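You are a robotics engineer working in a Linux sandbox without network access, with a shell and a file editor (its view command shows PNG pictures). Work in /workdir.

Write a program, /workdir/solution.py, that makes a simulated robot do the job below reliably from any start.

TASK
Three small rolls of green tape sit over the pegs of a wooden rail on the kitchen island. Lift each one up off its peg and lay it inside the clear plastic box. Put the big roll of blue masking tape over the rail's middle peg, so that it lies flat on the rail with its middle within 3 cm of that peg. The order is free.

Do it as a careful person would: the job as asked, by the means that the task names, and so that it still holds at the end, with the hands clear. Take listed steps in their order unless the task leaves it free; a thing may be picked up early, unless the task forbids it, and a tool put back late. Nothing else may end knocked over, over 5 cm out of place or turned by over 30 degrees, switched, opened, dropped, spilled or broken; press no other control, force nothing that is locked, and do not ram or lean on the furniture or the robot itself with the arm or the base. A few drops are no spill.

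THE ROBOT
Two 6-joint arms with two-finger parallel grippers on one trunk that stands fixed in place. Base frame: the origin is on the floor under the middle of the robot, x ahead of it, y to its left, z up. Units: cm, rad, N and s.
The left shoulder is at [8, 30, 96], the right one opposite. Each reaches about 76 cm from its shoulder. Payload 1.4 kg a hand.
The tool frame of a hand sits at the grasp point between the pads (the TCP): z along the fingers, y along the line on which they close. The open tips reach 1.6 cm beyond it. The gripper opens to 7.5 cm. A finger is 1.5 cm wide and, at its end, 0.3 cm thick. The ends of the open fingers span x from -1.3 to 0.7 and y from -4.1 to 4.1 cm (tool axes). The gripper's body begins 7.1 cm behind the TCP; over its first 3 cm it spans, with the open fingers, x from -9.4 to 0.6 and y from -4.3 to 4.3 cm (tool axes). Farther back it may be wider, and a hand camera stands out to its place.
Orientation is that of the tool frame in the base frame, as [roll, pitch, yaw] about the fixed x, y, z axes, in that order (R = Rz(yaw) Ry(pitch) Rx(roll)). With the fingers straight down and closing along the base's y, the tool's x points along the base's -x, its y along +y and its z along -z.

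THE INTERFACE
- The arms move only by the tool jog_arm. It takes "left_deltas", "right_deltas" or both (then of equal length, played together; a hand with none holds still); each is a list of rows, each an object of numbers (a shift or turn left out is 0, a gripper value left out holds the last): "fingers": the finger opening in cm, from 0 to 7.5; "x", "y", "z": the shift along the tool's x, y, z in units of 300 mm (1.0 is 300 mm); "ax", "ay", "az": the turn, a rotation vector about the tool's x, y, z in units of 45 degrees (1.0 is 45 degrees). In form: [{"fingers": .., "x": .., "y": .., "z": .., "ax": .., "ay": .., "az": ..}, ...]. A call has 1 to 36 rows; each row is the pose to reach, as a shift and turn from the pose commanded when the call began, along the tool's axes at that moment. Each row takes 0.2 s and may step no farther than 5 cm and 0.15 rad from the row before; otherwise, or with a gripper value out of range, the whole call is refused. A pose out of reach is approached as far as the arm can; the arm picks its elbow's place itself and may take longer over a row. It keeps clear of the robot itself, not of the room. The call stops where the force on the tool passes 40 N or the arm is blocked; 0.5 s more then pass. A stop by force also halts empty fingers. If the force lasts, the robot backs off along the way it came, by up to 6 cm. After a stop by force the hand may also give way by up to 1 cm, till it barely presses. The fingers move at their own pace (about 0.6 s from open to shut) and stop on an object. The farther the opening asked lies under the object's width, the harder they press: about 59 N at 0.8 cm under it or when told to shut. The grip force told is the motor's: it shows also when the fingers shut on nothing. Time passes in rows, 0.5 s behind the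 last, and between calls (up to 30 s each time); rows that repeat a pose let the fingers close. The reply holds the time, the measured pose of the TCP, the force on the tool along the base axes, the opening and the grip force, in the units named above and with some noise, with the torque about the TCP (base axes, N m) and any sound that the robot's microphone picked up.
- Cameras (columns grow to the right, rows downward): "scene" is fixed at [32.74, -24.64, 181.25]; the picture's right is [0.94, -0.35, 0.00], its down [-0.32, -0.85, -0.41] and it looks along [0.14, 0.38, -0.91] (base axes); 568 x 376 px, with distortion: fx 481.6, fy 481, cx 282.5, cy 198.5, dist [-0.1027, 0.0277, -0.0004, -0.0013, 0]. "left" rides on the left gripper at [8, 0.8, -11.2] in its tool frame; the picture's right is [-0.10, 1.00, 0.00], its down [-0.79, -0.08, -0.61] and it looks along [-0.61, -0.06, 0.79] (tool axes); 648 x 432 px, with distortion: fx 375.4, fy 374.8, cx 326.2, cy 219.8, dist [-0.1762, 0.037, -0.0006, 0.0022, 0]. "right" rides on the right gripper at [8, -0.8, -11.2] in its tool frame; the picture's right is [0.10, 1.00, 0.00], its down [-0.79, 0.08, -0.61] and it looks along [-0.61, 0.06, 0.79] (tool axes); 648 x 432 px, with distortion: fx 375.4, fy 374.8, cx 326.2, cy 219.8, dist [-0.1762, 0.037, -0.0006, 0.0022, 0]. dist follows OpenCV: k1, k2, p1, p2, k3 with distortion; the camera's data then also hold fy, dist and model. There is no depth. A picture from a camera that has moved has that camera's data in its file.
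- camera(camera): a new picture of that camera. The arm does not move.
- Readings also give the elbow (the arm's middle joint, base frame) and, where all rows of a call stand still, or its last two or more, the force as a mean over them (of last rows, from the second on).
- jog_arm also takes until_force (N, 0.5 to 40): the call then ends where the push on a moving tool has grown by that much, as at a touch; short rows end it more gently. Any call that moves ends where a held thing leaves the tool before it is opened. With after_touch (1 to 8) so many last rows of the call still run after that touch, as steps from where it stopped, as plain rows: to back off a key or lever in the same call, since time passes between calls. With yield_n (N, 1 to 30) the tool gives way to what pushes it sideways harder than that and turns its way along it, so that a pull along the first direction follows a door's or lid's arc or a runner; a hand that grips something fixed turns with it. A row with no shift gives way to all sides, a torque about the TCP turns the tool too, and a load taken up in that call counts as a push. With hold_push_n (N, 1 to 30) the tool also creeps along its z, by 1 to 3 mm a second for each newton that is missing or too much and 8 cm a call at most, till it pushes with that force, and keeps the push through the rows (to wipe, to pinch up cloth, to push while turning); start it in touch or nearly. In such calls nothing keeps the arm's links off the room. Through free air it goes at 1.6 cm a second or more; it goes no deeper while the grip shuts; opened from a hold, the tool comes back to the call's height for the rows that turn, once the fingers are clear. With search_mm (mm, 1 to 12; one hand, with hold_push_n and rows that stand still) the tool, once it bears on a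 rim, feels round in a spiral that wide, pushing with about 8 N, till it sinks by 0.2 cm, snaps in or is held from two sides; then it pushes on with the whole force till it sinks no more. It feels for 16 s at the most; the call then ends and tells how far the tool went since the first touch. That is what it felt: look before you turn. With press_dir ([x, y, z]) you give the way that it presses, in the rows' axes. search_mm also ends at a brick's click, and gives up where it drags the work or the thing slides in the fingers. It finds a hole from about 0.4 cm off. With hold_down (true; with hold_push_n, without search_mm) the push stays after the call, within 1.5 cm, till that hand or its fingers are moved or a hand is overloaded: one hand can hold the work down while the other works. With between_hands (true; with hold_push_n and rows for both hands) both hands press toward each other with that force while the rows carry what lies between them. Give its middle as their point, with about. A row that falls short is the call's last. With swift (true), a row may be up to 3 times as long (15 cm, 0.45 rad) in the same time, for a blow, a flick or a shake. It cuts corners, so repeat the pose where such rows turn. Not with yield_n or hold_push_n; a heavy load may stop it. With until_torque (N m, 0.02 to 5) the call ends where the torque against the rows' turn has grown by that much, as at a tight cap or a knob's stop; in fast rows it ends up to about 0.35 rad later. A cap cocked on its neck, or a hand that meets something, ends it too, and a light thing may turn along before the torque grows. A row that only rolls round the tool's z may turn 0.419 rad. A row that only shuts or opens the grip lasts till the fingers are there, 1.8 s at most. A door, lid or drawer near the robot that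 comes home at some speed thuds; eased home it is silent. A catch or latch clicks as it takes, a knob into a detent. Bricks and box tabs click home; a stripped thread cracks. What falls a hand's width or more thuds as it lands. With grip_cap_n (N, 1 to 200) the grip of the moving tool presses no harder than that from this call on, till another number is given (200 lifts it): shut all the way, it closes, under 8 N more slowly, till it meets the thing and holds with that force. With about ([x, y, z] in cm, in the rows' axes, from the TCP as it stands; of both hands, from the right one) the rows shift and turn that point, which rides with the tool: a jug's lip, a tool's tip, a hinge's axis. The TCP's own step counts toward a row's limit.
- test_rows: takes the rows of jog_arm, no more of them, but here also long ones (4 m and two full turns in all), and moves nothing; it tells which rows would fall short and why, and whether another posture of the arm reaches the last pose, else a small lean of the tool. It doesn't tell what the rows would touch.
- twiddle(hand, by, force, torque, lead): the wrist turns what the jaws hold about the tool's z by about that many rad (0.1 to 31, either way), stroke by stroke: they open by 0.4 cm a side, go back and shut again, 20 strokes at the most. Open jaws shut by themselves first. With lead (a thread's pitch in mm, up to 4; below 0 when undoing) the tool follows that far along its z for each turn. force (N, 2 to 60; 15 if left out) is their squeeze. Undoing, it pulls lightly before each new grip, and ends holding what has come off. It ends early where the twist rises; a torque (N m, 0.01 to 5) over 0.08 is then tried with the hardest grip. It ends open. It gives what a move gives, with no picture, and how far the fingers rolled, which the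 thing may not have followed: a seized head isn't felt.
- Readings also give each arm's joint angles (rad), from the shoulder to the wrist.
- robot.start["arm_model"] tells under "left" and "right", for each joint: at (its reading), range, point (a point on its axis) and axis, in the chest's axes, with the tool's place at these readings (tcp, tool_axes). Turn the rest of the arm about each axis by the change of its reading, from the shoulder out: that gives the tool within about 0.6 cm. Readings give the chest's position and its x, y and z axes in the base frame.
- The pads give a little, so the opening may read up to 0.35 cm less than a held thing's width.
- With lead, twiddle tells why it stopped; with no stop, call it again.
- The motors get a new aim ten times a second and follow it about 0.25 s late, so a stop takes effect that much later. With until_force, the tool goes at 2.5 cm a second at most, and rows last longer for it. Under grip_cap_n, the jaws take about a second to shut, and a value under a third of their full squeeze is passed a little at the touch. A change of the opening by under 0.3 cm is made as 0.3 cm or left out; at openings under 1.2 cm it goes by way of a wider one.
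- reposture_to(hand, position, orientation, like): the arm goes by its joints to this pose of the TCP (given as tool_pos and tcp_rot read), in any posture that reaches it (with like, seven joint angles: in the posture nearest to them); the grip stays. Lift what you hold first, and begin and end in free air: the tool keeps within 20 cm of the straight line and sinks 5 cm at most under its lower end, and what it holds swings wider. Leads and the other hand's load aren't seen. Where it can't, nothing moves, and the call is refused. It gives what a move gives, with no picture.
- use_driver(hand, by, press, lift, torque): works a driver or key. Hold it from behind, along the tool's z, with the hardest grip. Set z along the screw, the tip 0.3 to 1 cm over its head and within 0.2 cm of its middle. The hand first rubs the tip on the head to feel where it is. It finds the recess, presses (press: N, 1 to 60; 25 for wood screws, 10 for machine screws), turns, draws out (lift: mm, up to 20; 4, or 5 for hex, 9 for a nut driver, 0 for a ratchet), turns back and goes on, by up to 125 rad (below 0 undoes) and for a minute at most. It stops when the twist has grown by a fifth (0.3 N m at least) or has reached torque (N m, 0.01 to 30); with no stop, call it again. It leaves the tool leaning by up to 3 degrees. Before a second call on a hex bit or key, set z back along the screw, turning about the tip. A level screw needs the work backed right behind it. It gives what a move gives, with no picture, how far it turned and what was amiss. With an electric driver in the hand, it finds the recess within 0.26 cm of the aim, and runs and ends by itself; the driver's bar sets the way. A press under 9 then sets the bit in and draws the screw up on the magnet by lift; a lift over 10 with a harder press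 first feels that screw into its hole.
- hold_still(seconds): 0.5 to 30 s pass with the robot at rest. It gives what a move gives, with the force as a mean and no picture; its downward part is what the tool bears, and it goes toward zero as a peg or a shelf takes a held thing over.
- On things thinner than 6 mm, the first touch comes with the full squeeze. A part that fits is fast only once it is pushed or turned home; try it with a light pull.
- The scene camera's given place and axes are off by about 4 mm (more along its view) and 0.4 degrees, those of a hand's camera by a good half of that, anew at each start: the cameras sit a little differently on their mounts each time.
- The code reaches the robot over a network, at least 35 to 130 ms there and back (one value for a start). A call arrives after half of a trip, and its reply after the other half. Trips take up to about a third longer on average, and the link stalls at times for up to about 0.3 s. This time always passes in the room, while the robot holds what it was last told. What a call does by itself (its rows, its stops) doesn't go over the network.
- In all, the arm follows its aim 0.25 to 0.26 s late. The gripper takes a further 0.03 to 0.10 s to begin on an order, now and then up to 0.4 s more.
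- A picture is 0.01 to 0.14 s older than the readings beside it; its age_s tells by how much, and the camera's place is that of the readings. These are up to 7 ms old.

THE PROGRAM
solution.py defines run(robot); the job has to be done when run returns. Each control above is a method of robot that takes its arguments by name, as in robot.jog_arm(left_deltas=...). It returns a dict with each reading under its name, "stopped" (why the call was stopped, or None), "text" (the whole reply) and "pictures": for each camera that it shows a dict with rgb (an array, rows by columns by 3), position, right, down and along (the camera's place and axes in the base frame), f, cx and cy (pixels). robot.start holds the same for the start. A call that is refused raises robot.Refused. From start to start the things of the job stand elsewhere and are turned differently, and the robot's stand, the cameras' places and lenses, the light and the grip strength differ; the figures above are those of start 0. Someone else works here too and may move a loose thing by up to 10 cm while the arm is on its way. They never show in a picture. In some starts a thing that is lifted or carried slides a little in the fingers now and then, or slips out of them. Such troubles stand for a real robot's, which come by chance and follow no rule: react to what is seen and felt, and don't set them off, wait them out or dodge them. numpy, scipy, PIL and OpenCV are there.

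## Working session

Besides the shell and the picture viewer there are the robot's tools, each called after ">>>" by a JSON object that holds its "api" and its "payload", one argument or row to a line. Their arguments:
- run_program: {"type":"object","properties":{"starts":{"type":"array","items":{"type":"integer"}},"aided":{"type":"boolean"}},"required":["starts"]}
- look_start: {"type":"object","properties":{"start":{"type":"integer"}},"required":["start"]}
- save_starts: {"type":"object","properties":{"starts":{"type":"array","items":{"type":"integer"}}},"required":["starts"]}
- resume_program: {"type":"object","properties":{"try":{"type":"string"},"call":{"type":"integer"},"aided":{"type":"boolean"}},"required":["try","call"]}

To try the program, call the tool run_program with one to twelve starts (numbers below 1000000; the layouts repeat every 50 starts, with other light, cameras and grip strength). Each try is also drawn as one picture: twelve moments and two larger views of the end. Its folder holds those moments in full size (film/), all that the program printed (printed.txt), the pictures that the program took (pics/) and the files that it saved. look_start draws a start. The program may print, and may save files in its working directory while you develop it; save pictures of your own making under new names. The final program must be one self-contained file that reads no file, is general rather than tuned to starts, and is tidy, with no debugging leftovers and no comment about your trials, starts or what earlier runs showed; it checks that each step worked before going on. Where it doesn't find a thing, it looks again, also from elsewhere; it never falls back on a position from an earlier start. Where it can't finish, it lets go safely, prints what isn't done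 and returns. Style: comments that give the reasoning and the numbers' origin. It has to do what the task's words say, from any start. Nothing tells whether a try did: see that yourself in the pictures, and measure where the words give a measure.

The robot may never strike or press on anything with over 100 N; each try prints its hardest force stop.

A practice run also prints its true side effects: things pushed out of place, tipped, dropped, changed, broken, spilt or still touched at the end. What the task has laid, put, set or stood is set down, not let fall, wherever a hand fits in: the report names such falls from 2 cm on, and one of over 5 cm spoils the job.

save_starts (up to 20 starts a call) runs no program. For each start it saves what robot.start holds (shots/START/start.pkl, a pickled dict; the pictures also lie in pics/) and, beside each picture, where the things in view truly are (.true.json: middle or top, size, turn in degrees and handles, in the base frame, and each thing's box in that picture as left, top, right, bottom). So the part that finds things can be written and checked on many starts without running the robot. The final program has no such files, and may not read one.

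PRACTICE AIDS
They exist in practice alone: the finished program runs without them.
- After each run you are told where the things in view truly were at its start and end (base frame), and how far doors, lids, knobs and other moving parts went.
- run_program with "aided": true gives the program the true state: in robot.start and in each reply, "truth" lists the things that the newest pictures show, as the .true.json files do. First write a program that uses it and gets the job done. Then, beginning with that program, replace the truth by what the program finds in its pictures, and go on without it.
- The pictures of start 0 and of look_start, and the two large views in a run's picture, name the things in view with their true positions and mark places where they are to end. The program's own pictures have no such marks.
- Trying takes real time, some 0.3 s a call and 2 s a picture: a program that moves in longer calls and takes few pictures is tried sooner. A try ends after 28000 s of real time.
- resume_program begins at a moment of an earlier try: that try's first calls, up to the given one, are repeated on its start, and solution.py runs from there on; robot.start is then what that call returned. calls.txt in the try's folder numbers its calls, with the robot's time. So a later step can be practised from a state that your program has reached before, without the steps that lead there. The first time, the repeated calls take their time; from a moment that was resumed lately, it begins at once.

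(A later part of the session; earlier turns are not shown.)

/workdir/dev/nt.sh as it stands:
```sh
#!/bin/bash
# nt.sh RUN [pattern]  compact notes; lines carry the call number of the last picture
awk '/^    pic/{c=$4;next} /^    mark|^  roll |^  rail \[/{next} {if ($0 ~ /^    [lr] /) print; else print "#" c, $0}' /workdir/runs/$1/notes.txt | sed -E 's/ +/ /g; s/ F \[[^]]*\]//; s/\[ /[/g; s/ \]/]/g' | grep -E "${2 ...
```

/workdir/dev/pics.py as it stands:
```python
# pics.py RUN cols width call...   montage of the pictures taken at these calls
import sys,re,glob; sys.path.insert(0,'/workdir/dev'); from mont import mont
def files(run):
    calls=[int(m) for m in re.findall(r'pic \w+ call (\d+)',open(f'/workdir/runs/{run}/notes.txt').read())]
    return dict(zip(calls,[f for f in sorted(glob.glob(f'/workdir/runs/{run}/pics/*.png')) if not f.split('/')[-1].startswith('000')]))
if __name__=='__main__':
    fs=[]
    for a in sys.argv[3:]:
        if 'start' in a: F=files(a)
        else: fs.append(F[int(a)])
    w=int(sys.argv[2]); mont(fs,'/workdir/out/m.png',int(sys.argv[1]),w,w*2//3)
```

>>> {"api": "run_program", "payload": {
  "starts": [23,24,25,26,27,28,30,31,32,33,34,35],
  "aided": true
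}}

```text
start 23: the program ran to its end; ended at 354 s after 209 calls; force stops 0; side effects: none; picture: runs/018_start23/film.png
truly, at the start (base frame, cm): insulating tape middle [62.0, 37.1, 93.5], turned -90.0 degrees; food box top [46.5, 16.4, 89.2], turned -12.0 degrees; insulating tape middle [62.0, 21.1, 93.5], turned -90.0 degrees; insulating tape middle [62.0, 29.1, 93.5], turned -90.0 degrees; masking tape roll middle [50.0, 31.2, 90.6], turned -83.0 degrees; dowelled rail middle [62.0, 29.1, 90.7], turned -90.0 degrees; food box middle [46.5, 16.4, 91.8], turned -12.0 degrees; dowel 2 middle [62.0, 29.1, 93.8], slid to 0.0 (shut -0.1, open 1.5); dowel 1 middle [62.0, 37.1, 93.8], slid to 0.0 (shut -0.1, open 1.5); dowel 3 middle [62.0, 21.1, 93.8], slid to 0.0 (shut -0.1, open 1.5); soft-face mallet middle [50.5, -7.4, 90.6], turned 0.0 degrees
truly, at the end (base frame, cm): insulating tape middle [49.9, 15.6, 90.1], turned -113.0 degrees; food box top [46.5, 16.4, 89.2], turned -12.0 degrees; insulating tape middle [46.7, 16.1, 92.0], turned -131.0 degrees; insulating tape middle [42.8, 17.3, 90.1], turned 61.0 degrees; masking tape roll middle [62.1, 28.7, 94.4], turned -99.0 degrees; dowelled rail middle [62.0, 29.1, 90.7], turned -90.0 degrees; food box middle [46.5, 16.4, 91.8], turned -12.0 degrees; dowel 1 middle [62.0, 37.1, 93.8], slid to 0.0 (shut -0.1, open 1.5); dowel 2 middle [62.0, 29.1, 93.8], slid to 0.0 (shut -0.1, open 1.5)
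truly, parts that move: dowel 2 slides from -1 (shut) to 15 (open) mm: 0 at the start, 0 to 0 on the way, 0 at the end; dowel 1 slides from -1 (shut) to 15 (open) mm: 0 at the start, 0 to 0 on the way, 0 at the end; dowel 3 slides from -1 (shut) to 15 (open) mm: 0 at the start, 0 to 0 on the way, 0 at the end; near island cabinet top drawer slides from 0 (shut) to 460 (open) mm: 0 at the start, 0 to 0 on the way, 0 at the end
Done.

start 24: the program ran to its end; ended at 474 s after 278 calls; force stops 0; side effects: none; picture: runs/018_start24/film.png
truly, at the start (base frame, cm): insulating tape middle [62.0, 17.8, 93.5], turned -90.0 degrees; food box top [43.0, -6.1, 89.2], turned -92.0 degrees; insulating tape middle [62.0, 1.8, 93.5], turned -90.0 degrees; insulating tape middle [62.0, 9.8, 93.5], turned -90.0 degrees; masking tape roll middle [42.6, 14.9, 90.6], turned -48.0 degrees; dowelled rail middle [62.0, 9.8, 90.7], turned -90.0 degrees; soft-face mallet middle [50.5, -26.7, 90.6], turned 0.0 degrees; food box middle [43.0, -6.1, 91.8], turned -92.0 degrees; dowel 1 middle [62.0, 17.8, 93.8], slid to 0.0 (shut -0.1, open 1.5); dowel 2 middle [62.0, 9.8, 93.8], slid to 0.0 (shut -0.1, open 1.5); dowel 3 middle [62.0, 1.8, 93.8], slid to 0.0 (shut -0.1, open 1.5)
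truly, at the end (base frame, cm): insulating tape middle [43.7, -9.4, 90.1], turned -77.0 degrees; food box top [43.7, -5.8, 89.2], turned -93.0 degrees; insulating tape middle [44.1, -5.7, 92.0], turned -140.0 degrees; insulating tape middle [44.1, -2.1, 90.1], turned -71.0 degrees; masking tape roll middle [62.0, 9.7, 94.4], turned -55.0 degrees; dowelled rail middle [62.0, 9.8, 90.7], turned -90.0 degrees; soft-face mallet middle [48.1, -28.4, 90.6], turned 6.0 degrees
truly, parts that move: dowel 1 slides from -1 (shut) to 15 (open) mm: 0 at the start, 0 to 0 on the way, 0 at the end; dowel 2 slides from -1 (shut) to 15 (open) mm: 0 at the start, 0 to 0 on the way, 0 at the end; dowel 3 slides from -1 (shut) to 15 (open) mm: 0 at the start, 0 to 0 on the way, 0 at the end
Looking again: the green roll isn't where it was expected.
Looking again: the fingers don't get down round the roll.
Looking again: the fingers don't get down round the roll.
Looking again: the fingers don't get down round the roll.
Done.

start 25: the program ran to its end; ended at 374 s after 227 calls; force stops 0; side effects: none; picture: runs/018_start25/film.png
truly, at the start (base frame, cm): insulating tape middle [62.0, -0.1, 93.5], turned -90.0 degrees; food box top [45.1, -23.0, 89.2], turned 112.0 degrees; insulating tape middle [62.0, -16.1, 93.5], turned -90.0 degrees; insulating tape middle [62.0, -8.1, 93.5], turned -90.0 degrees; masking tape roll middle [47.1, -2.6, 90.6], turned 76.0 degrees; dowelled rail middle [62.0, -8.1, 90.7], turned -90.0 degrees; food box middle [45.1, -23.0, 91.8], turned 112.0 degrees; soft-face mallet middle [50.5, -44.6, 90.6], turned 0.0 degrees; dowel 3 middle [62.0, -16.1, 93.8], slid to 0.0 (shut -0.1, open 1.5); dowel 2 middle [62.0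, -8.1, 93.8], slid to 0.0 (shut -0.1, open 1.5); dowel 1 middle [62.0, -0.1, 93.8], slid to 0.0 (shut -0.1, open 1.5)
truly, at the end (base frame, cm): insulating tape middle [47.4, -26.0, 90.1], turned -110.0 degrees; food box top [45.8, -22.9, 89.2], turned 113.0 degrees; insulating tape middle [44.7, -19.4, 90.1], turned -81.0 degrees; insulating tape middle [46.2, -22.7, 92.0], turned -61.0 degrees; masking tape roll middle [61.6, -7.4, 94.4], turned 76.0 degrees; dowelled rail middle [62.0, -8.1, 90.7], turned -90.0 degrees; food box middle [45.8, -22.9, 91.8], turned 113.0 degrees; soft-face mallet middle [50.5, -44.6, 90.6], turned 0.0 degrees
truly, parts that move: dowel 3 slides from -1 (shut) to 15 (open) mm: 0 at the start, 0 to 0 on the way, 0 at the end; dowel 2 slides from -1 (shut) to 15 (open) mm: 0 at the start, 0 to 0 on the way, 0 at the end; dowel 1 slides from -1 (shut) to 15 (open) mm: 0 at the start, 0 to 0 on the way, 0 at the end
Done.

start 26: the program ran to its end; ended at 400 s after 230 calls; force stops 0; side effects: none; picture: runs/018_start26/film.png
truly, at the start (base frame, cm): insulating tape middle [62.0, 3.5, 93.5], turned -90.0 degrees; food box top [49.6, -21.3, 89.2], turned 109.0 degrees; insulating tape middle [62.0, -12.5, 93.5], turned -90.0 degrees; insulating tape middle [62.0, -4.5, 93.5], turned -90.0 degrees; masking tape roll middle [46.4, -0.1, 90.6], turned 80.0 degrees; dowelled rail middle [62.0, -4.5, 90.7], turned -90.0 degrees; food box middle [49.6, -21.3, 91.8], turned 109.0 degrees; soft-face mallet middle [50.5, -41.0, 90.6], turned 0.0 degrees; dowel 3 middle [62.0, -12.5, 93.8], slid to 0.0 (shut -0.1, open 1.5); dowel 2 middle [62.0, -4.5, 93.8], slid to 0.0 (shut -0.1, open 1.5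); dowel 1 middle [62.0, 3.5, 93.8], slid to 0.0 (shut -0.1, open 1.5)
truly, at the end (base frame, cm): insulating tape middle [51.0, -24.9, 90.1], turned -103.0 degrees; food box top [49.8, -21.3, 89.2], turned 110.0 degrees; insulating tape middle [50.2, -21.3, 92.0], turned -86.0 degrees; insulating tape middle [48.8, -17.9, 90.1], turned -75.0 degrees; masking tape roll middle [61.6, -3.7, 94.4], turned 81.0 degrees; dowelled rail middle [62.0, -4.5, 90.7], turned -90.0 degrees; food box middle [49.8, -21.3, 91.8], turned 110.0 degrees; soft-face mallet middle [50.5, -41.0, 90.6], turned 0.0 degrees
truly, parts that move: dowel 3 slides from -1 (shut) to 15 (open) mm: 0 at the start, 0 to 0 on the way, 0 at the end; dowel 2 slides from -1 (shut) to 15 (open) mm: 0 at the start, 0 to 0 on the way, 0 at the end; dowel 1 slides from -1 (shut) to 15 (open) mm: 0 at the start, 0 to 0 on the way, 0 at the end
Looking again: the green roll isn't where it was expected.
Done.

start 27: the program ran to its end; ended at 375 s after 223 calls; force stops 0; side effects: none; picture: runs/018_start27/film.png
truly, at the start (base frame, cm): insulating tape middle [62.0, 21.4, 93.5], turned -90.0 degrees; food box top [46.3, -4.2, 89.2], turned 46.0 degrees; insulating tape middle [62.0, 5.4, 93.5], turned -90.0 degrees; insulating tape middle [62.0, 13.4, 93.5], turned -90.0 degrees; masking tape roll middle [45.7, 17.5, 90.6], turned -129.0 degrees; dowelled rail middle [62.0, 13.4, 90.7], turned -90.0 degrees; food box middle [46.3, -4.2, 91.8], turned 46.0 degrees; soft-face mallet middle [50.6, -23.7, 90.6], turned 3.0 degrees; dowel 1 middle [62.0, 21.4, 93.8], slid to 0.0 (shut -0.1, open 1.5); dowel 2 middle [62.0, 13.4, 93.8], slid to 0.0 (shut -0.1, open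 1.5); dowel 3 middle [62.0, 5.4, 93.8], slid to 0.0 (shut -0.1, open 1.5)
truly, at the end (base frame, cm): insulating tape middle [44.0, -7.2, 90.1], turned -117.0 degrees; food box top [46.6, -4.5, 89.2], turned 45.0 degrees; insulating tape middle [46.9, -4.7, 92.0], turned -132.0 degrees; insulating tape middle [49.2, -1.8, 90.1], turned -16.0 degrees; masking tape roll middle [61.7, 13.0, 94.4], turned -141.0 degrees; dowelled rail middle [62.0, 13.4, 90.7], turned -90.0 degrees; soft-face mallet middle [50.6, -23.7, 90.6], turned 3.0 degrees
truly, parts that move: dowel 1 slides from -1 (shut) to 15 (open) mm: 0 at the start, 0 to 0 on the way, 0 at the end; dowel 2 slides from -1 (shut) to 15 (open) mm: 0 at the start, 0 to 0 on the way, 0 at the end; dowel 3 slides from -1 (shut) to 15 (open) mm: 0 at the start, 0 to 0 on the way, 0 at the end; near island cabinet top drawer slides from 0 (shut) to 460 (open) mm: 0 at the start, 0 to 0 on the way, 0 at the end
Done.

start 28: the program ran to its end; ended at 345 s after 210 calls; force stops 0; side effects: none; picture: runs/018_start28/film.png
truly, at the start (base frame, cm): insulating tape middle [57.0, 24.8, 93.5], turned -90.0 degrees; food box top [42.0, -1.9, 89.2], turned -107.0 degrees; insulating tape middle [57.0, 8.8, 93.5], turned -90.0 degrees; insulating tape middle [57.0, 16.8, 93.5], turned -90.0 degrees; masking tape roll middle [39.7, 25.5, 90.6], turned -82.0 degrees; dowelled rail middle [57.0, 16.8, 90.7], turned -90.0 degrees; dowel 1 middle [57.0, 24.8, 93.8], slid to 0.0 (shut -0.1, open 1.5); dowel 2 middle [57.0, 16.8, 93.8], slid to 0.0 (shut -0.1, open 1.5); dowel 3 middle [57.0, 8.8, 93.8], slid to 0.0 (shut -0.1, open 1.5); food box middle [42.0, -1.9, 91.8], turned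 -107.0 degrees; soft-face mallet middle [45.5, -19.7, 90.6], turned 0.0 degrees
truly, at the end (base frame, cm): insulating tape middle [43.0, 1.6, 90.1], turned -61.0 degrees; food box top [42.0, -1.9, 89.2], turned -107.0 degrees; insulating tape middle [42.4, -1.9, 92.0], turned -104.0 degrees; insulating tape middle [41.3, -5.4, 90.1], turned -64.0 degrees; masking tape roll middle [56.5, 16.2, 94.4], turned -97.0 degrees; dowelled rail middle [57.0, 16.8, 90.7], turned -90.0 degrees; dowel 1 middle [57.0, 24.8, 93.8], slid to 0.0 (shut -0.1, open 1.5); soft-face mallet middle [45.5, -19.7, 90.6], turned 0.0 degrees
truly, parts that move: dowel 1 slides from -1 (shut) to 15 (open) mm: 0 at the start, 0 to 0 on the way, 0 at the end; dowel 2 slides from -1 (shut) to 15 (open) mm: 0 at the start, 0 to 0 on the way, 0 at the end; dowel 3 slides from -1 (shut) to 15 (open) mm: 0 at the start, 0 to 0 on the way, 0 at the end
Done.

start 30: the program ran to its end; ended at 382 s after 233 calls; force stops 0; side effects: none; picture: runs/018_start30/film.png
truly, at the start (base frame, cm): insulating tape middle [57.0, 16.9, 93.5], turned -90.0 degrees; food box top [43.0, -10.1, 89.2], turned -47.0 degrees; insulating tape middle [57.0, 0.9, 93.5], turned -90.0 degrees; insulating tape middle [57.0, 8.9, 93.5], turned -90.0 degrees; masking tape roll middle [39.5, 18.3, 90.6], turned -64.0 degrees; dowelled rail middle [57.0, 8.9, 90.7], turned -90.0 degrees; dowel 1 middle [57.0, 16.9, 93.8], slid to 0.0 (shut -0.1, open 1.5); dowel 2 middle [57.0, 8.9, 93.8], slid to 0.0 (shut -0.1, open 1.5); soft-face mallet middle [45.5, -27.6, 90.6], turned 0.0 degrees; dowel 3 middle [57.0, 0.9, 93.8], slid to 0.0 (shut -0.1, open 1.5); food box middle [43.0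, -10.1, 91.8], turned -47.0 degrees
truly, at the end (base frame, cm): insulating tape middle [45.6, -12.7, 90.1], turned -98.0 degrees; food box top [43.1, -10.1, 89.2], turned -47.0 degrees; insulating tape middle [43.5, -10.2, 92.0], turned -88.0 degrees; insulating tape middle [40.8, -7.5, 90.1], turned -64.0 degrees; masking tape roll middle [57.0, 8.6, 94.4], turned -80.0 degrees; dowelled rail middle [57.0, 8.9, 90.7], turned -90.0 degrees; soft-face mallet middle [45.5, -27.6, 90.6], turned 0.0 degrees; food box middle [43.1, -10.1, 91.8], turned -47.0 degrees; dowel 1 middle [57.0, 16.9, 93.8], slid to 0.0 (shut -0.1, open 1.5)
truly, parts that move: dowel 1 slides from -1 (shut) to 15 (open) mm: 0 at the start, 0 to 0 on the way, 0 at the end; dowel 2 slides from -1 (shut) to 15 (open) mm: 0 at the start, 0 to 0 on the way, 0 at the end; dowel 3 slides from -1 (shut) to 15 (open) mm: 0 at the start, 0 to 0 on the way, 0 at the end; near island cabinet top drawer slides from 0 (shut) to 460 (open) mm: 0 at the start, 0 to 0 on the way, 0 at the end
Looking again: the roll has slipped out of the fingers.
Done.

start 31: the program ran to its end; ended at 345 s after 206 calls; force stops 0; side effects: none; picture: runs/018_start31/film.png
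truly, at the start (base frame, cm): insulating tape middle [67.0, 33.6, 93.5], turned -90.0 degrees; food box top [50.1, 8.5, 89.2], turned -33.0 degrees; insulating tape middle [67.0, 17.6, 93.5], turned -90.0 degrees; insulating tape middle [67.0, 25.6, 93.5], turned -90.0 degrees; masking tape roll middle [57.0, 38.8, 90.6], turned 99.0 degrees; dowelled rail middle [67.0, 25.6, 90.7], turned -90.0 degrees; food box middle [50.1, 8.5, 91.8], turned -33.0 degrees; soft-face mallet middle [55.5, -10.9, 90.6], turned 0.0 degrees
truly, at the end (base frame, cm): insulating tape middle [53.5, 6.8, 90.1], turned -46.0 degrees; food box top [50.3, 8.8, 89.2], turned -32.0 degrees; insulating tape middle [50.7, 8.9, 92.0], turned -60.0 degrees; insulating tape middle [47.5, 10.5, 90.1], turned 11.0 degrees; masking tape roll middle [66.2, 25.3, 94.4], turned 96.0 degrees; dowelled rail middle [67.0, 25.6, 90.7], turned -90.0 degrees
truly, parts that move: dowel 1 slides from -1 (shut) to 15 (open) mm: 0 at the start, 0 to 0 on the way, 0 at the end; dowel 2 slides from -1 (shut) to 15 (open) mm: 0 at the start, 0 to 0 on the way, 0 at the end; dowel 3 slides from -1 (shut) to 15 (open) mm: 0 at the start, 0 to 0 on the way, 0 at the end; near island cabinet top drawer slides from 0 (shut) to 460 (open) mm: 0 at the start, 0 to 0 on the way, 0 at the end
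Done.

start 32: the program ran to its end; ended at 351 s after 215 calls; force stops 0; side effects: none; picture: runs/018_start32/film.png
truly, at the start (base frame, cm): insulating tape middle [57.0, 15.0, 93.5], turned -90.0 degrees; food box top [42.5, -14.0, 89.2], turned 88.0 degrees; insulating tape middle [57.0, -1.0, 93.5], turned -90.0 degrees; insulating tape middle [57.0, 7.0, 93.5], turned -90.0 degrees; masking tape roll middle [38.0, 9.0, 90.6], turned 120.0 degrees; dowelled rail middle [57.0, 7.0, 90.7], turned -90.0 degrees; dowel 1 middle [57.0, 15.0, 93.8], slid to 0.0 (shut -0.1, open 1.5); dowel 2 middle [57.0, 7.0, 93.8], slid to 0.0 (shut -0.1, open 1.5); soft-face mallet middle [45.5, -29.5, 90.6], turned 0.0 degrees; food box middle [42.5, -14.0, 91.8], turned 88.0 degrees; dowel 3 middle [57.0, -1.0, 93.8], slid to 0.0 (shut -0.1, open 1.5)
truly, at the end (base frame, cm): insulating tape middle [42.7, -17.7, 90.1], turned -145.0 degrees; food box top [42.6, -14.0, 89.2], turned 89.0 degrees; insulating tape middle [42.9, -14.0, 92.0], turned -109.0 degrees; insulating tape middle [42.8, -10.3, 90.1], turned -55.0 degrees; masking tape roll middle [56.7, 6.7, 94.4], turned 120.0 degrees; dowelled rail middle [57.0, 7.0, 90.7], turned -90.0 degrees; soft-face mallet middle [45.5, -29.5, 90.6], turned 0.0 degrees; food box middle [42.6, -14.0, 91.8], turned 89.0 degrees
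truly, parts that move: dowel 1 slides from -1 (shut) to 15 (open) mm: 0 at the start, 0 to 0 on the way, 0 at the end; dowel 2 slides from -1 (shut) to 15 (open) mm: 0 at the start, 0 to 0 on the way, 0 at the end; dowel 3 slides from -1 (shut) to 15 (open) mm: 0 at the start, 0 to 0 on the way, 0 at the end
Done.

start 33: the program ran to its end; ended at 355 s after 211 calls; force stops 0; side effects: none; picture: runs/018_start33/film.png
truly, at the start (base frame, cm): insulating tape middle [62.0, 24.3, 93.5], turned -90.0 degrees; food box top [45.7, 0.1, 89.2], turned 56.0 degrees; insulating tape middle [62.0, 8.3, 93.5], turned -90.0 degrees; insulating tape middle [62.0, 16.3, 93.5], turned -90.0 degrees; masking tape roll middle [50.9, 25.7, 90.6], turned -83.0 degrees; dowelled rail middle [62.0, 16.3, 90.7], turned -90.0 degrees; soft-face mallet middle [50.5, -20.2, 90.6], turned 0.0 degrees; food box middle [45.7, 0.1, 91.8], turned 56.0 degrees; dowel 2 middle [62.0, 16.3, 93.8], slid to 0.0 (shut -0.1, open 1.5); dowel 3 middle [62.0, 8.3, 93.8], slid to 0.0 (shut -0.1, open 1.5); near island cabinet top drawer middle [68.8, 14.8, 76.4], slid to 0.0 (shut 0.0, open 46.0)
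truly, at the end (base frame, cm): insulating tape middle [43.9, -3.2, 90.1], turned -127.0 degrees; food box top [45.8, 0.1, 89.2], turned 56.0 degrees; insulating tape middle [46.0, -0.3, 92.0], turned -123.0 degrees; insulating tape middle [47.9, 2.8, 90.1], turned -44.0 degrees; masking tape roll middle [62.0, 16.8, 94.4], turned -80.0 degrees; dowelled rail middle [62.0, 16.3, 90.7], turned -90.0 degrees; dowel 1 middle [62.0, 24.3, 93.8], slid to 0.0 (shut -0.1, open 1.5)
truly, parts that move: dowel 2 slides from -1 (shut) to 15 (open) mm: 0 at the start, 0 to 0 on the way, 0 at the end; dowel 3 slides from -1 (shut) to 15 (open) mm: 0 at the start, 0 to 0 on the way, 0 at the end; near island cabinet top drawer slides from 0 (shut) to 460 (open) mm: 0 at the start, 0 to 0 on the way, 0 at the end; dowel 1 slides from -1 (shut) to 15 (open) mm: 0 at the start, 0 to 0 on the way, 0 at the end
Done.

start 34: the program ran to its end; ended at 382 s after 236 calls; force stops 0; side effects: none; picture: runs/018_start34/film.png
truly, at the start (base frame, cm): insulating tape middle [62.0, 3.9, 93.5], turned -90.0 degrees; food box top [48.3, -23.9, 89.2], turned 112.0 degrees; insulating tape middle [62.0, -12.1, 93.5], turned -90.0 degrees; insulating tape middle [62.0, -4.1, 93.5], turned -90.0 degrees; masking tape roll middle [46.0, -6.9, 90.6], turned -100.0 degrees; dowelled rail middle [62.0, -4.1, 90.7], turned -90.0 degrees; food box middle [48.3, -23.9, 91.8], turned 112.0 degrees; soft-face mallet middle [50.5, -40.6, 90.6], turned 0.0 degrees; dowel 3 middle [62.0, -12.1, 93.8], slid to 0.0 (shut -0.1, open 1.5); dowel 2 middle [62.0, -4.1, 93.8], slid to 0.0 (shut -0.1, open 1.5); dowel 1 middle [62.0, 3.9, 93.8], slid to 0.0 (shut -0.1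, open 1.5)
truly, at the end (base frame, cm): insulating tape middle [50.4, -27.0, 90.1], turned -119.0 degrees; food box top [48.9, -23.8, 89.2], turned 109.0 degrees; insulating tape middle [49.1, -23.8, 92.0], turned -105.0 degrees; insulating tape middle [47.8, -20.3, 90.1], turned -96.0 degrees; masking tape roll middle [62.2, -3.3, 94.4], turned -91.0 degrees; dowelled rail middle [62.0, -4.1, 90.7], turned -90.0 degrees; food box middle [48.9, -23.8, 91.8], turned 109.0 degrees; soft-face mallet middle [50.5, -40.6, 90.6], turned 0.0 degrees
truly, parts that move: dowel 3 slides from -1 (shut) to 15 (open) mm: 0 at the start, 0 to 0 on the way, 0 at the end; dowel 2 slides from -1 (shut) to 15 (open) mm: 0 at the start, 0 to 0 on the way, 0 at the end; dowel 1 slides from -1 (shut) to 15 (open) mm: 0 at the start, 0 to 0 on the way, 0 at the end
Done.

start 35: the program ran to its end; ended at 376 s after 227 calls; force stops 0; side effects: none; picture: runs/018_start35/film.png
truly, at the start (base frame, cm): insulating tape middle [62.0, 5.3, 93.5], turned -90.0 degrees; food box top [44.5, -21.2, 89.2], turned -161.0 degrees; insulating tape middle [62.0, -10.7, 93.5], turned -90.0 degrees; insulating tape middle [62.0, -2.7, 93.5], turned -90.0 degrees; masking tape roll middle [51.9, 13.9, 90.6], turned -84.0 degrees; dowelled rail middle [62.0, -2.7, 90.7], turned -90.0 degrees; food box middle [44.5, -21.2, 91.8], turned -161.0 degrees; soft-face mallet middle [50.4, -37.6, 90.6], turned -6.0 degrees; dowel 1 middle [62.0, 5.3, 93.8], slid to 0.0 (shut -0.1, open 1.5); dowel 3 middle [62.0, -10.7, 93.8], slid to 0.0 (shut -0.1, open 1.5)
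truly, at the end (base frame, cm): insulating tape middle [48.1, -20.0, 90.1], turned -29.0 degrees; food box top [44.6, -21.2, 89.2], turned -161.0 degrees; insulating tape middle [45.0, -21.5, 92.0], turned -144.0 degrees; insulating tape middle [41.2, -22.7, 90.1], turned 155.0 degrees; masking tape roll middle [61.9, -2.5, 94.4], turned -93.0 degrees; dowelled rail middle [62.0, -2.7, 90.7], turned -90.0 degrees; food box middle [44.6, -21.2, 91.8], turned -161.0 degrees; soft-face mallet middle [50.4, -37.6, 90.6], turned -6.0 degrees
truly, parts that move: dowel 1 slides from -1 (shut) to 15 (open) mm: 0 at the start, 0 to 0 on the way, 0 at the end; dowel 3 slides from -1 (shut) to 15 (open) mm: 0 at the start, 0 to 0 on the way, 0 at the end; dowel 2 slides from -1 (shut) to 15 (open) mm: 0 at the start, 0 to 0 on the way, 0 at the end
Done.
```

```bash
cd /workdir; dev/nt.sh 018_start24 'TRUTH|TAKE|LAY|TROUBLE|confirm|miss|MISSING|SHORT|!!' | cut -c1-210 | sed -n '1,200p' | awk '/TROUBLE/{t=1} {l[NR]=$0} END{for(i=1;i<=NR;i++) print l[i]}' | grep -n "" | sed -n '1,75p' | grep -vE "^[0-9]+:#[0-9]+ (LAY|lay miss)" | cut -d: -f2-
```

```text
#5 TRUTH insu [62.0, 17.8, 93.5] y-90 t0 | insu [62.0, 1.8, 93.5] y-90 t0 | insu [62.0, 9.8, 93.5] y-90 t0 | mask [42.6, 14.9, 90.6] y-48 t0 | dowe [62.0, 9.8, 90.7] y-90 t0 | food [43.0, -6.1, 91.8] y-92 t0 |
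#7 confirm [62.54 2.27 93.56] [-0.13 -0.05 0.01] [-0. -0.] 0.96
#7 TAKE right green roll [62.66 2.32 93.55] cost 1.36 hold [-0.74 0. 0.92] pitch 55.00 az 49.70 goal [56. -18. 88.85]
#11 confirm [62.62 2.31 93.59] [0.08 0.04 0.03] [-0. -0.] 0.87
#11 grasp miss [0.1 0.08 0.]
#35 TRUTH insu [62.0, 17.8, 93.5] y-90 t0 | insu [56.2, -17.8, 89.7] y-144 t0 | insu [62.0, 9.8, 93.5] y-90 t0 | mask [42.6, 14.9, 90.6] y-48 t0 | dowe [62.0, 9.8, 90.7] y-90 t0 | food [43.0, -6.1, 91.8] y-92 t
#37 confirm [56.86 -17.44 89.82] [-0.01 -0.04 0.02] [-0. -0.] 0.98
#37 TAKE right green roll [56.87 -17.4 89.8] cost 0.17 hold [-0.59 -2.3 1.28] pitch 25.00 az 3.91 goal [43.61 -2.16 89.2]
#41 confirm [56.86 -17.44 89.82] [0. 0. 0.] [0. 0.] 0.00
#41 TROUBLE the green roll isn't where it was expected
#44 TRUTH insu [62.0, 17.8, 93.5] y-90 t0 | insu [64.9, -16.3, 89.7] y-145 t0 | insu [62.0, 9.8, 93.5] y-90 t0 | mask [42.6, 14.9, 90.6] y-48 t0 | dowe [62.0, 9.8, 90.7] y-90 t0 | food [43.0, -6.1, 91.8] y-92 t
#46 confirm [65.63 -15.95 89.82] [0.02 -0.08 0.02] [-0. 0.] 0.89
#46 TAKE right green roll [65.62 -15.88 89.8] cost 0.78 hold [-0.67 -2.3 1.06] pitch 45.00 az 3.33 goal [43.6 -2.19 89.2]
#50 confirm [65.62 -15.89 89.8] [-0.02 0.06 -0.02] [0. 0.] 0.85
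#53 confirm [65.63 -15.96 89.86] [0.01 -0.07 0.06] [0. 0.] 0.85
#53 grasp miss [0.49 0.46 0.83]
#53 TROUBLE the fingers don't get down round the roll
#61 TRUTH insu [62.0, 17.8, 93.5] y-90 t0 | insu [64.7, -16.3, 89.7] y-144 t0 | insu [62.0, 9.8, 93.5] y-90 t0 | mask [42.6, 14.9, 90.6] y-48 t0 | dowe [62.0, 9.8, 90.7] y-90 t0 | food [43.0, -6.1, 91.8] y-92 t
#63 confirm [62.58 18.45 93.57] [-0.05 0.01 0.02] [0. 0.] 0.94
#63 TAKE left green roll [62.64 18.44 93.55] cost 0.91 hold [-0.64 0. 1.04] pitch 45.00 az -41.54 goal [58. 30. 88.85]
#66 confirm [62.62 18.44 93.58] [0.04 -0.01 0.01] [0. 0.] 0.93
#66 grasp miss [0.04 0.14 -0.25]
#91 TRUTH insu [58.0, 29.5, 89.7] y-47 t0 | insu [64.7, -16.3, 89.7] y-144 t0 | insu [62.0, 9.8, 93.5] y-90 t0 | mask [42.6, 14.9, 90.6] y-48 t0 | dowe [62.0, 9.8, 90.7] y-90 t0 | food [43.0, -6.1, 91.8] y-92 t
#93 confirm [58.58 30.18 89.78] [-0.02 0. -0.02] [-0. -0.] 0.99
#93 TAKE left green roll [58.61 30.18 89.8] cost 0.48 hold [-0.62 2.3 1.23] pitch 30.00 az 0.20 goal [43.36 -9.17 89.2]
#97 confirm [58.59 30.22 89.85] [0.01 0.03 0.07] [0. 0.] 0.93
#97 grasp miss [-0.12 -0.06 -0.23]
#120 TRUTH insu [43.1, -9.7, 90.1] y-76 t0 | insu [64.7, -16.3, 89.7] y-144 t0 | insu [62.0, 9.8, 93.5] y-90 t0 | mask [42.6, 14.9, 90.6] y-48 t0 | dowe [62.0, 9.8, 90.7] y-90 t0 |
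#122 confirm [65.39 -15.91 89.79] [0. 0. -0.01] [-0. 0.] 0.98
#122 TAKE right green roll [65.39 -15.91 89.8] cost 0.79 hold [-0.67 -2.3 1.06] pitch 45.00 az 3.34 goal [43.62 -2.16 89.2]
#126 confirm [65.4 -15.94 89.81] [0.01 -0.04 0.02] [0. -0.] 0.82
#129 confirm [65.4 -15.94 89.83] [0.01 0.01 0.02] [0. 0.] 0.85
#129 grasp miss [1.06 0.26 1.81]
#129 TROUBLE the fingers don't get down round the roll
#138 TRUTH insu [43.1, -9.7, 90.1] y-76 t0 | insu [64.7, -16.3, 89.7] y-144 t0 | insu [62.0, 9.8, 93.5] y-90 t0 | mask [42.6, 14.9, 90.6] y-48 t0 | dowe [62.0, 9.8, 90.7] y-90 t0 | food [43.0, -6.1, 91.8] y-92 
#140 confirm [65.36 -15.94 89.8] [-0.02 -0.02 -0.] [-0. 0.] 0.95
#140 TAKE right green roll [65.39 -15.92 89.8] cost 0.79 hold [-0.67 -2.3 1.06] pitch 45.00 az 13.34 goal [43.63 -2.16 89.2]
#144 confirm [65.4 -15.93 89.82] [0.04 0. 0.02] [-0. -0.] 0.86
#144 grasp miss [0.55 0.12 0.69]
#144 TROUBLE the fingers don't get down round the roll
#153 TRUTH insu [43.1, -9.7, 90.1] y-76 t0 | insu [64.7, -16.3, 89.7] y-144 t0 | insu [62.0, 9.8, 93.5] y-90 t0 | mask [42.6, 14.9, 90.6] y-48 t0 | dowe [62.0, 9.8, 90.7] y-90 t0 |
#155 confirm [62.65 10.4 93.57] [-0.01 0.04 0.02] [-0. 0.] 0.96
#155 TAKE left green roll [62.65 10.37 93.55] cost 1.17 hold [-0.64 0. 1.04] pitch 45.00 az -19.11 goal [52. 24. 88.85]
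#158 confirm [62.65 10.43 93.62] [-0. 0.03 0.05] [0. -0.] 0.88
#158 grasp miss [0.08 0.02 -0.27]
#183 TRUTH insu [43.1, -9.7, 90.1] y-76 t0 | insu [64.7, -16.3, 89.7] y-144 t0 | insu [51.9, 25.1, 89.7] y-76 t0 | mask [42.6, 14.9, 90.6] y-48 t0 | dowe [62.0, 9.8, 90.7] y-90 t0 |
#185 confirm [52.42 25.75 89.8] [-0.01 -0.01 0.] [-0. 0.] 0.99
#185 TAKE left green roll [52.43 25.76 89.8] cost 0.67 hold [-0.56 -2.3 1.33] pitch 20.00 az -5.21 goal [43.64 -2.15 89.2]
#189 confirm [52.41 25.76 89.82] [-0.01 0. 0.02] [-0. -0.] 0.97
#189 grasp miss [-0.04 -0.03 -0.06]
#212 TRUTH insu [43.1, -9.7, 90.1] y-76 t0 | insu [64.7, -16.3, 89.7] y-144 t0 | insu [43.4, -2.4, 90.1] y-70 t0 | mask [42.6, 14.9, 90.6] y-48 t0 | dowe [62.0, 9.8, 90.7] y-90 t0 |
#214 confirm [65.39 -15.92 89.78] [0.01 0. -0.02] [-0. -0.] 0.91
#214 TAKE right green roll [65.38 -15.92 89.8] cost 0.37 hold [-0.67 -2.3 1.06] pitch 45.00 az 13.34 goal [43.81 -5.61 91.1]
#218 confirm [65.39 -15.93 89.82] [-0. -0.01 0.04] [0. -0.] 0.88
#218 grasp miss [0.26 0.08 -0.03]
#244 TRUTH insu [43.7, -9.4, 90.1] y-77 t0 | insu [44.1, -5.7, 92.0] y-140 t0 | insu [44.1, -2.1, 90.1] y-71 t0 | mask [42.6, 14.9, 90.6] y-48 t0 | dowe [62.0, 9.8, 90.7] y-90 t0 |
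#246 confirm [43.13 15.45 90.67] [0.01 -0.01 0.02] [0. -0.] 1.00
#246 TAKE left blue roll [43.12 15.46 90.65] cost 0.26 hold [-0.18 -4.15 1.06] pitch 45.00 az -21.39 goal [62.1 10.2 92.6]
#250 confirm [43.12 15.45 90.69] [-0.01 -0. 0.02] [0. -0.] 1.00
#250 grasp miss [-0.04 -0.04 -0.06]
```

```bash
cd /workdir; dev/nt.sh 018_start24 | awk '/^#46 TAKE/,/^#53 TROUBLE/' | grep -v learn | cut -c1-150;  dev/nt.sh 018_start24 | awk '/^#122 TAKE/,/^#129 TROUBLE/' | grep -v learn| cut -c1-150; python3 dev/pics.py 3 520 018_start24 44 53 61 120 129 138; ls runs/018_start24/film | head -20
```

```text
#46 TAKE right green roll [65.62 -15.88 89.8] cost 0.78 hold [-0.67 -2.3 1.06] pitch 45.00 az 3.33 goal [43.6 -2.19 89.2]
 r 10 at [65.06 -18.48 99.62] lag [-0.04 -0.2 0.32] gap 4.21 
 r 4 at [65.6 -18.05 94.85] lag [-0.1 -0.24 0.75] gap 4.21 
 r 2 at [65.29 -18.06 93.31] lag [0.06 -0.07 -0.28] gap 4.21 
#50 confirm [65.62 -15.89 89.8] [-0.02 0.06 -0.02] [0. 0.] 0.85
 r 2 at [65.03 -18.14 93.62] lag [0.1 0.05 -0.99] gap 4.21 
 r 2 at [64.89 -18.3 94.1] lag [-0.03 0. -1.25] gap 4.21 
#53 confirm [65.63 -15.96 89.86] [0.01 -0.07 0.06] [0. 0.] 0.85
 r 4 at [65.4 -18.12 93.45] lag [0.05 0.09 0.18] gap 4.21 
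 r 4 at [65.76 -17.94 92.61] lag [0.5 0.33 1.42] gap 4.21 
 r 6 at [65.66 -17.82 92.08] lag [0.95 0.68 2.64] gap 4.21 
 r 2 at [65.56 -17.81 91.75] lag [1.34 1.09 3.52] gap 4.18 
#53 grasp miss [0.49 0.46 0.83]
#53 TROUBLE the fingers don't get down round the roll
#122 TAKE right green roll [65.39 -15.91 89.8] cost 0.79 hold [-0.67 -2.3 1.06] pitch 45.00 az 3.34 goal [43.62 -2.16 89.2]
 r 9 at [64.78 -18.11 99.9] lag [-0.1 0.13 0.6] gap 4.21 
 r 4 at [65.45 -17.99 94.8] lag [-0.04 0.12 1.04] gap 4.21 
 r 2 at [64.93 -18.12 92.65] lag [-0.01 0.18 -0.63] gap 4.21 
#126 confirm [65.4 -15.94 89.81] [0.01 -0.04 0.02] [0. -0.] 0.82
 r 2 at [64.69 -18.16 94.07] lag [-0.04 0.36 -0.9] gap 4.21 
 r 2 at [64.73 -18.24 94.22] lag [-0.14 0.42 -1.06] gap 4.21 
#129 confirm [65.4 -15.94 89.83] [0.01 0.01 0.02] [0. 0.] 0.85
 r 4 at [65.42 -18.32 93.73] lag [0.17 0.28 0.53] gap 4.21 
 r 4 at [65.9 -18.12 93.12] lag [0.97 0.31 2.01] gap 4.21 
 r 7 at [65.93 -18.04 92.94] lag [1.85 0.4 3.93] gap 4.21 
 r 3 at [65.91 -17.95 92.7] lag [2.72 0.57 5.82] gap 4.21 
#129 grasp miss [1.06 0.26 1.81]
#129 TROUBLE the fingers don't get down round the roll
00_0s.png
01_39s.png
02_63s.png
03_88s.png
04_118s.png
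05_161s.png
06_197s.png
07_262s.png
08_308s.png
09_395s.png
10_448s.png
11_474s.png
```

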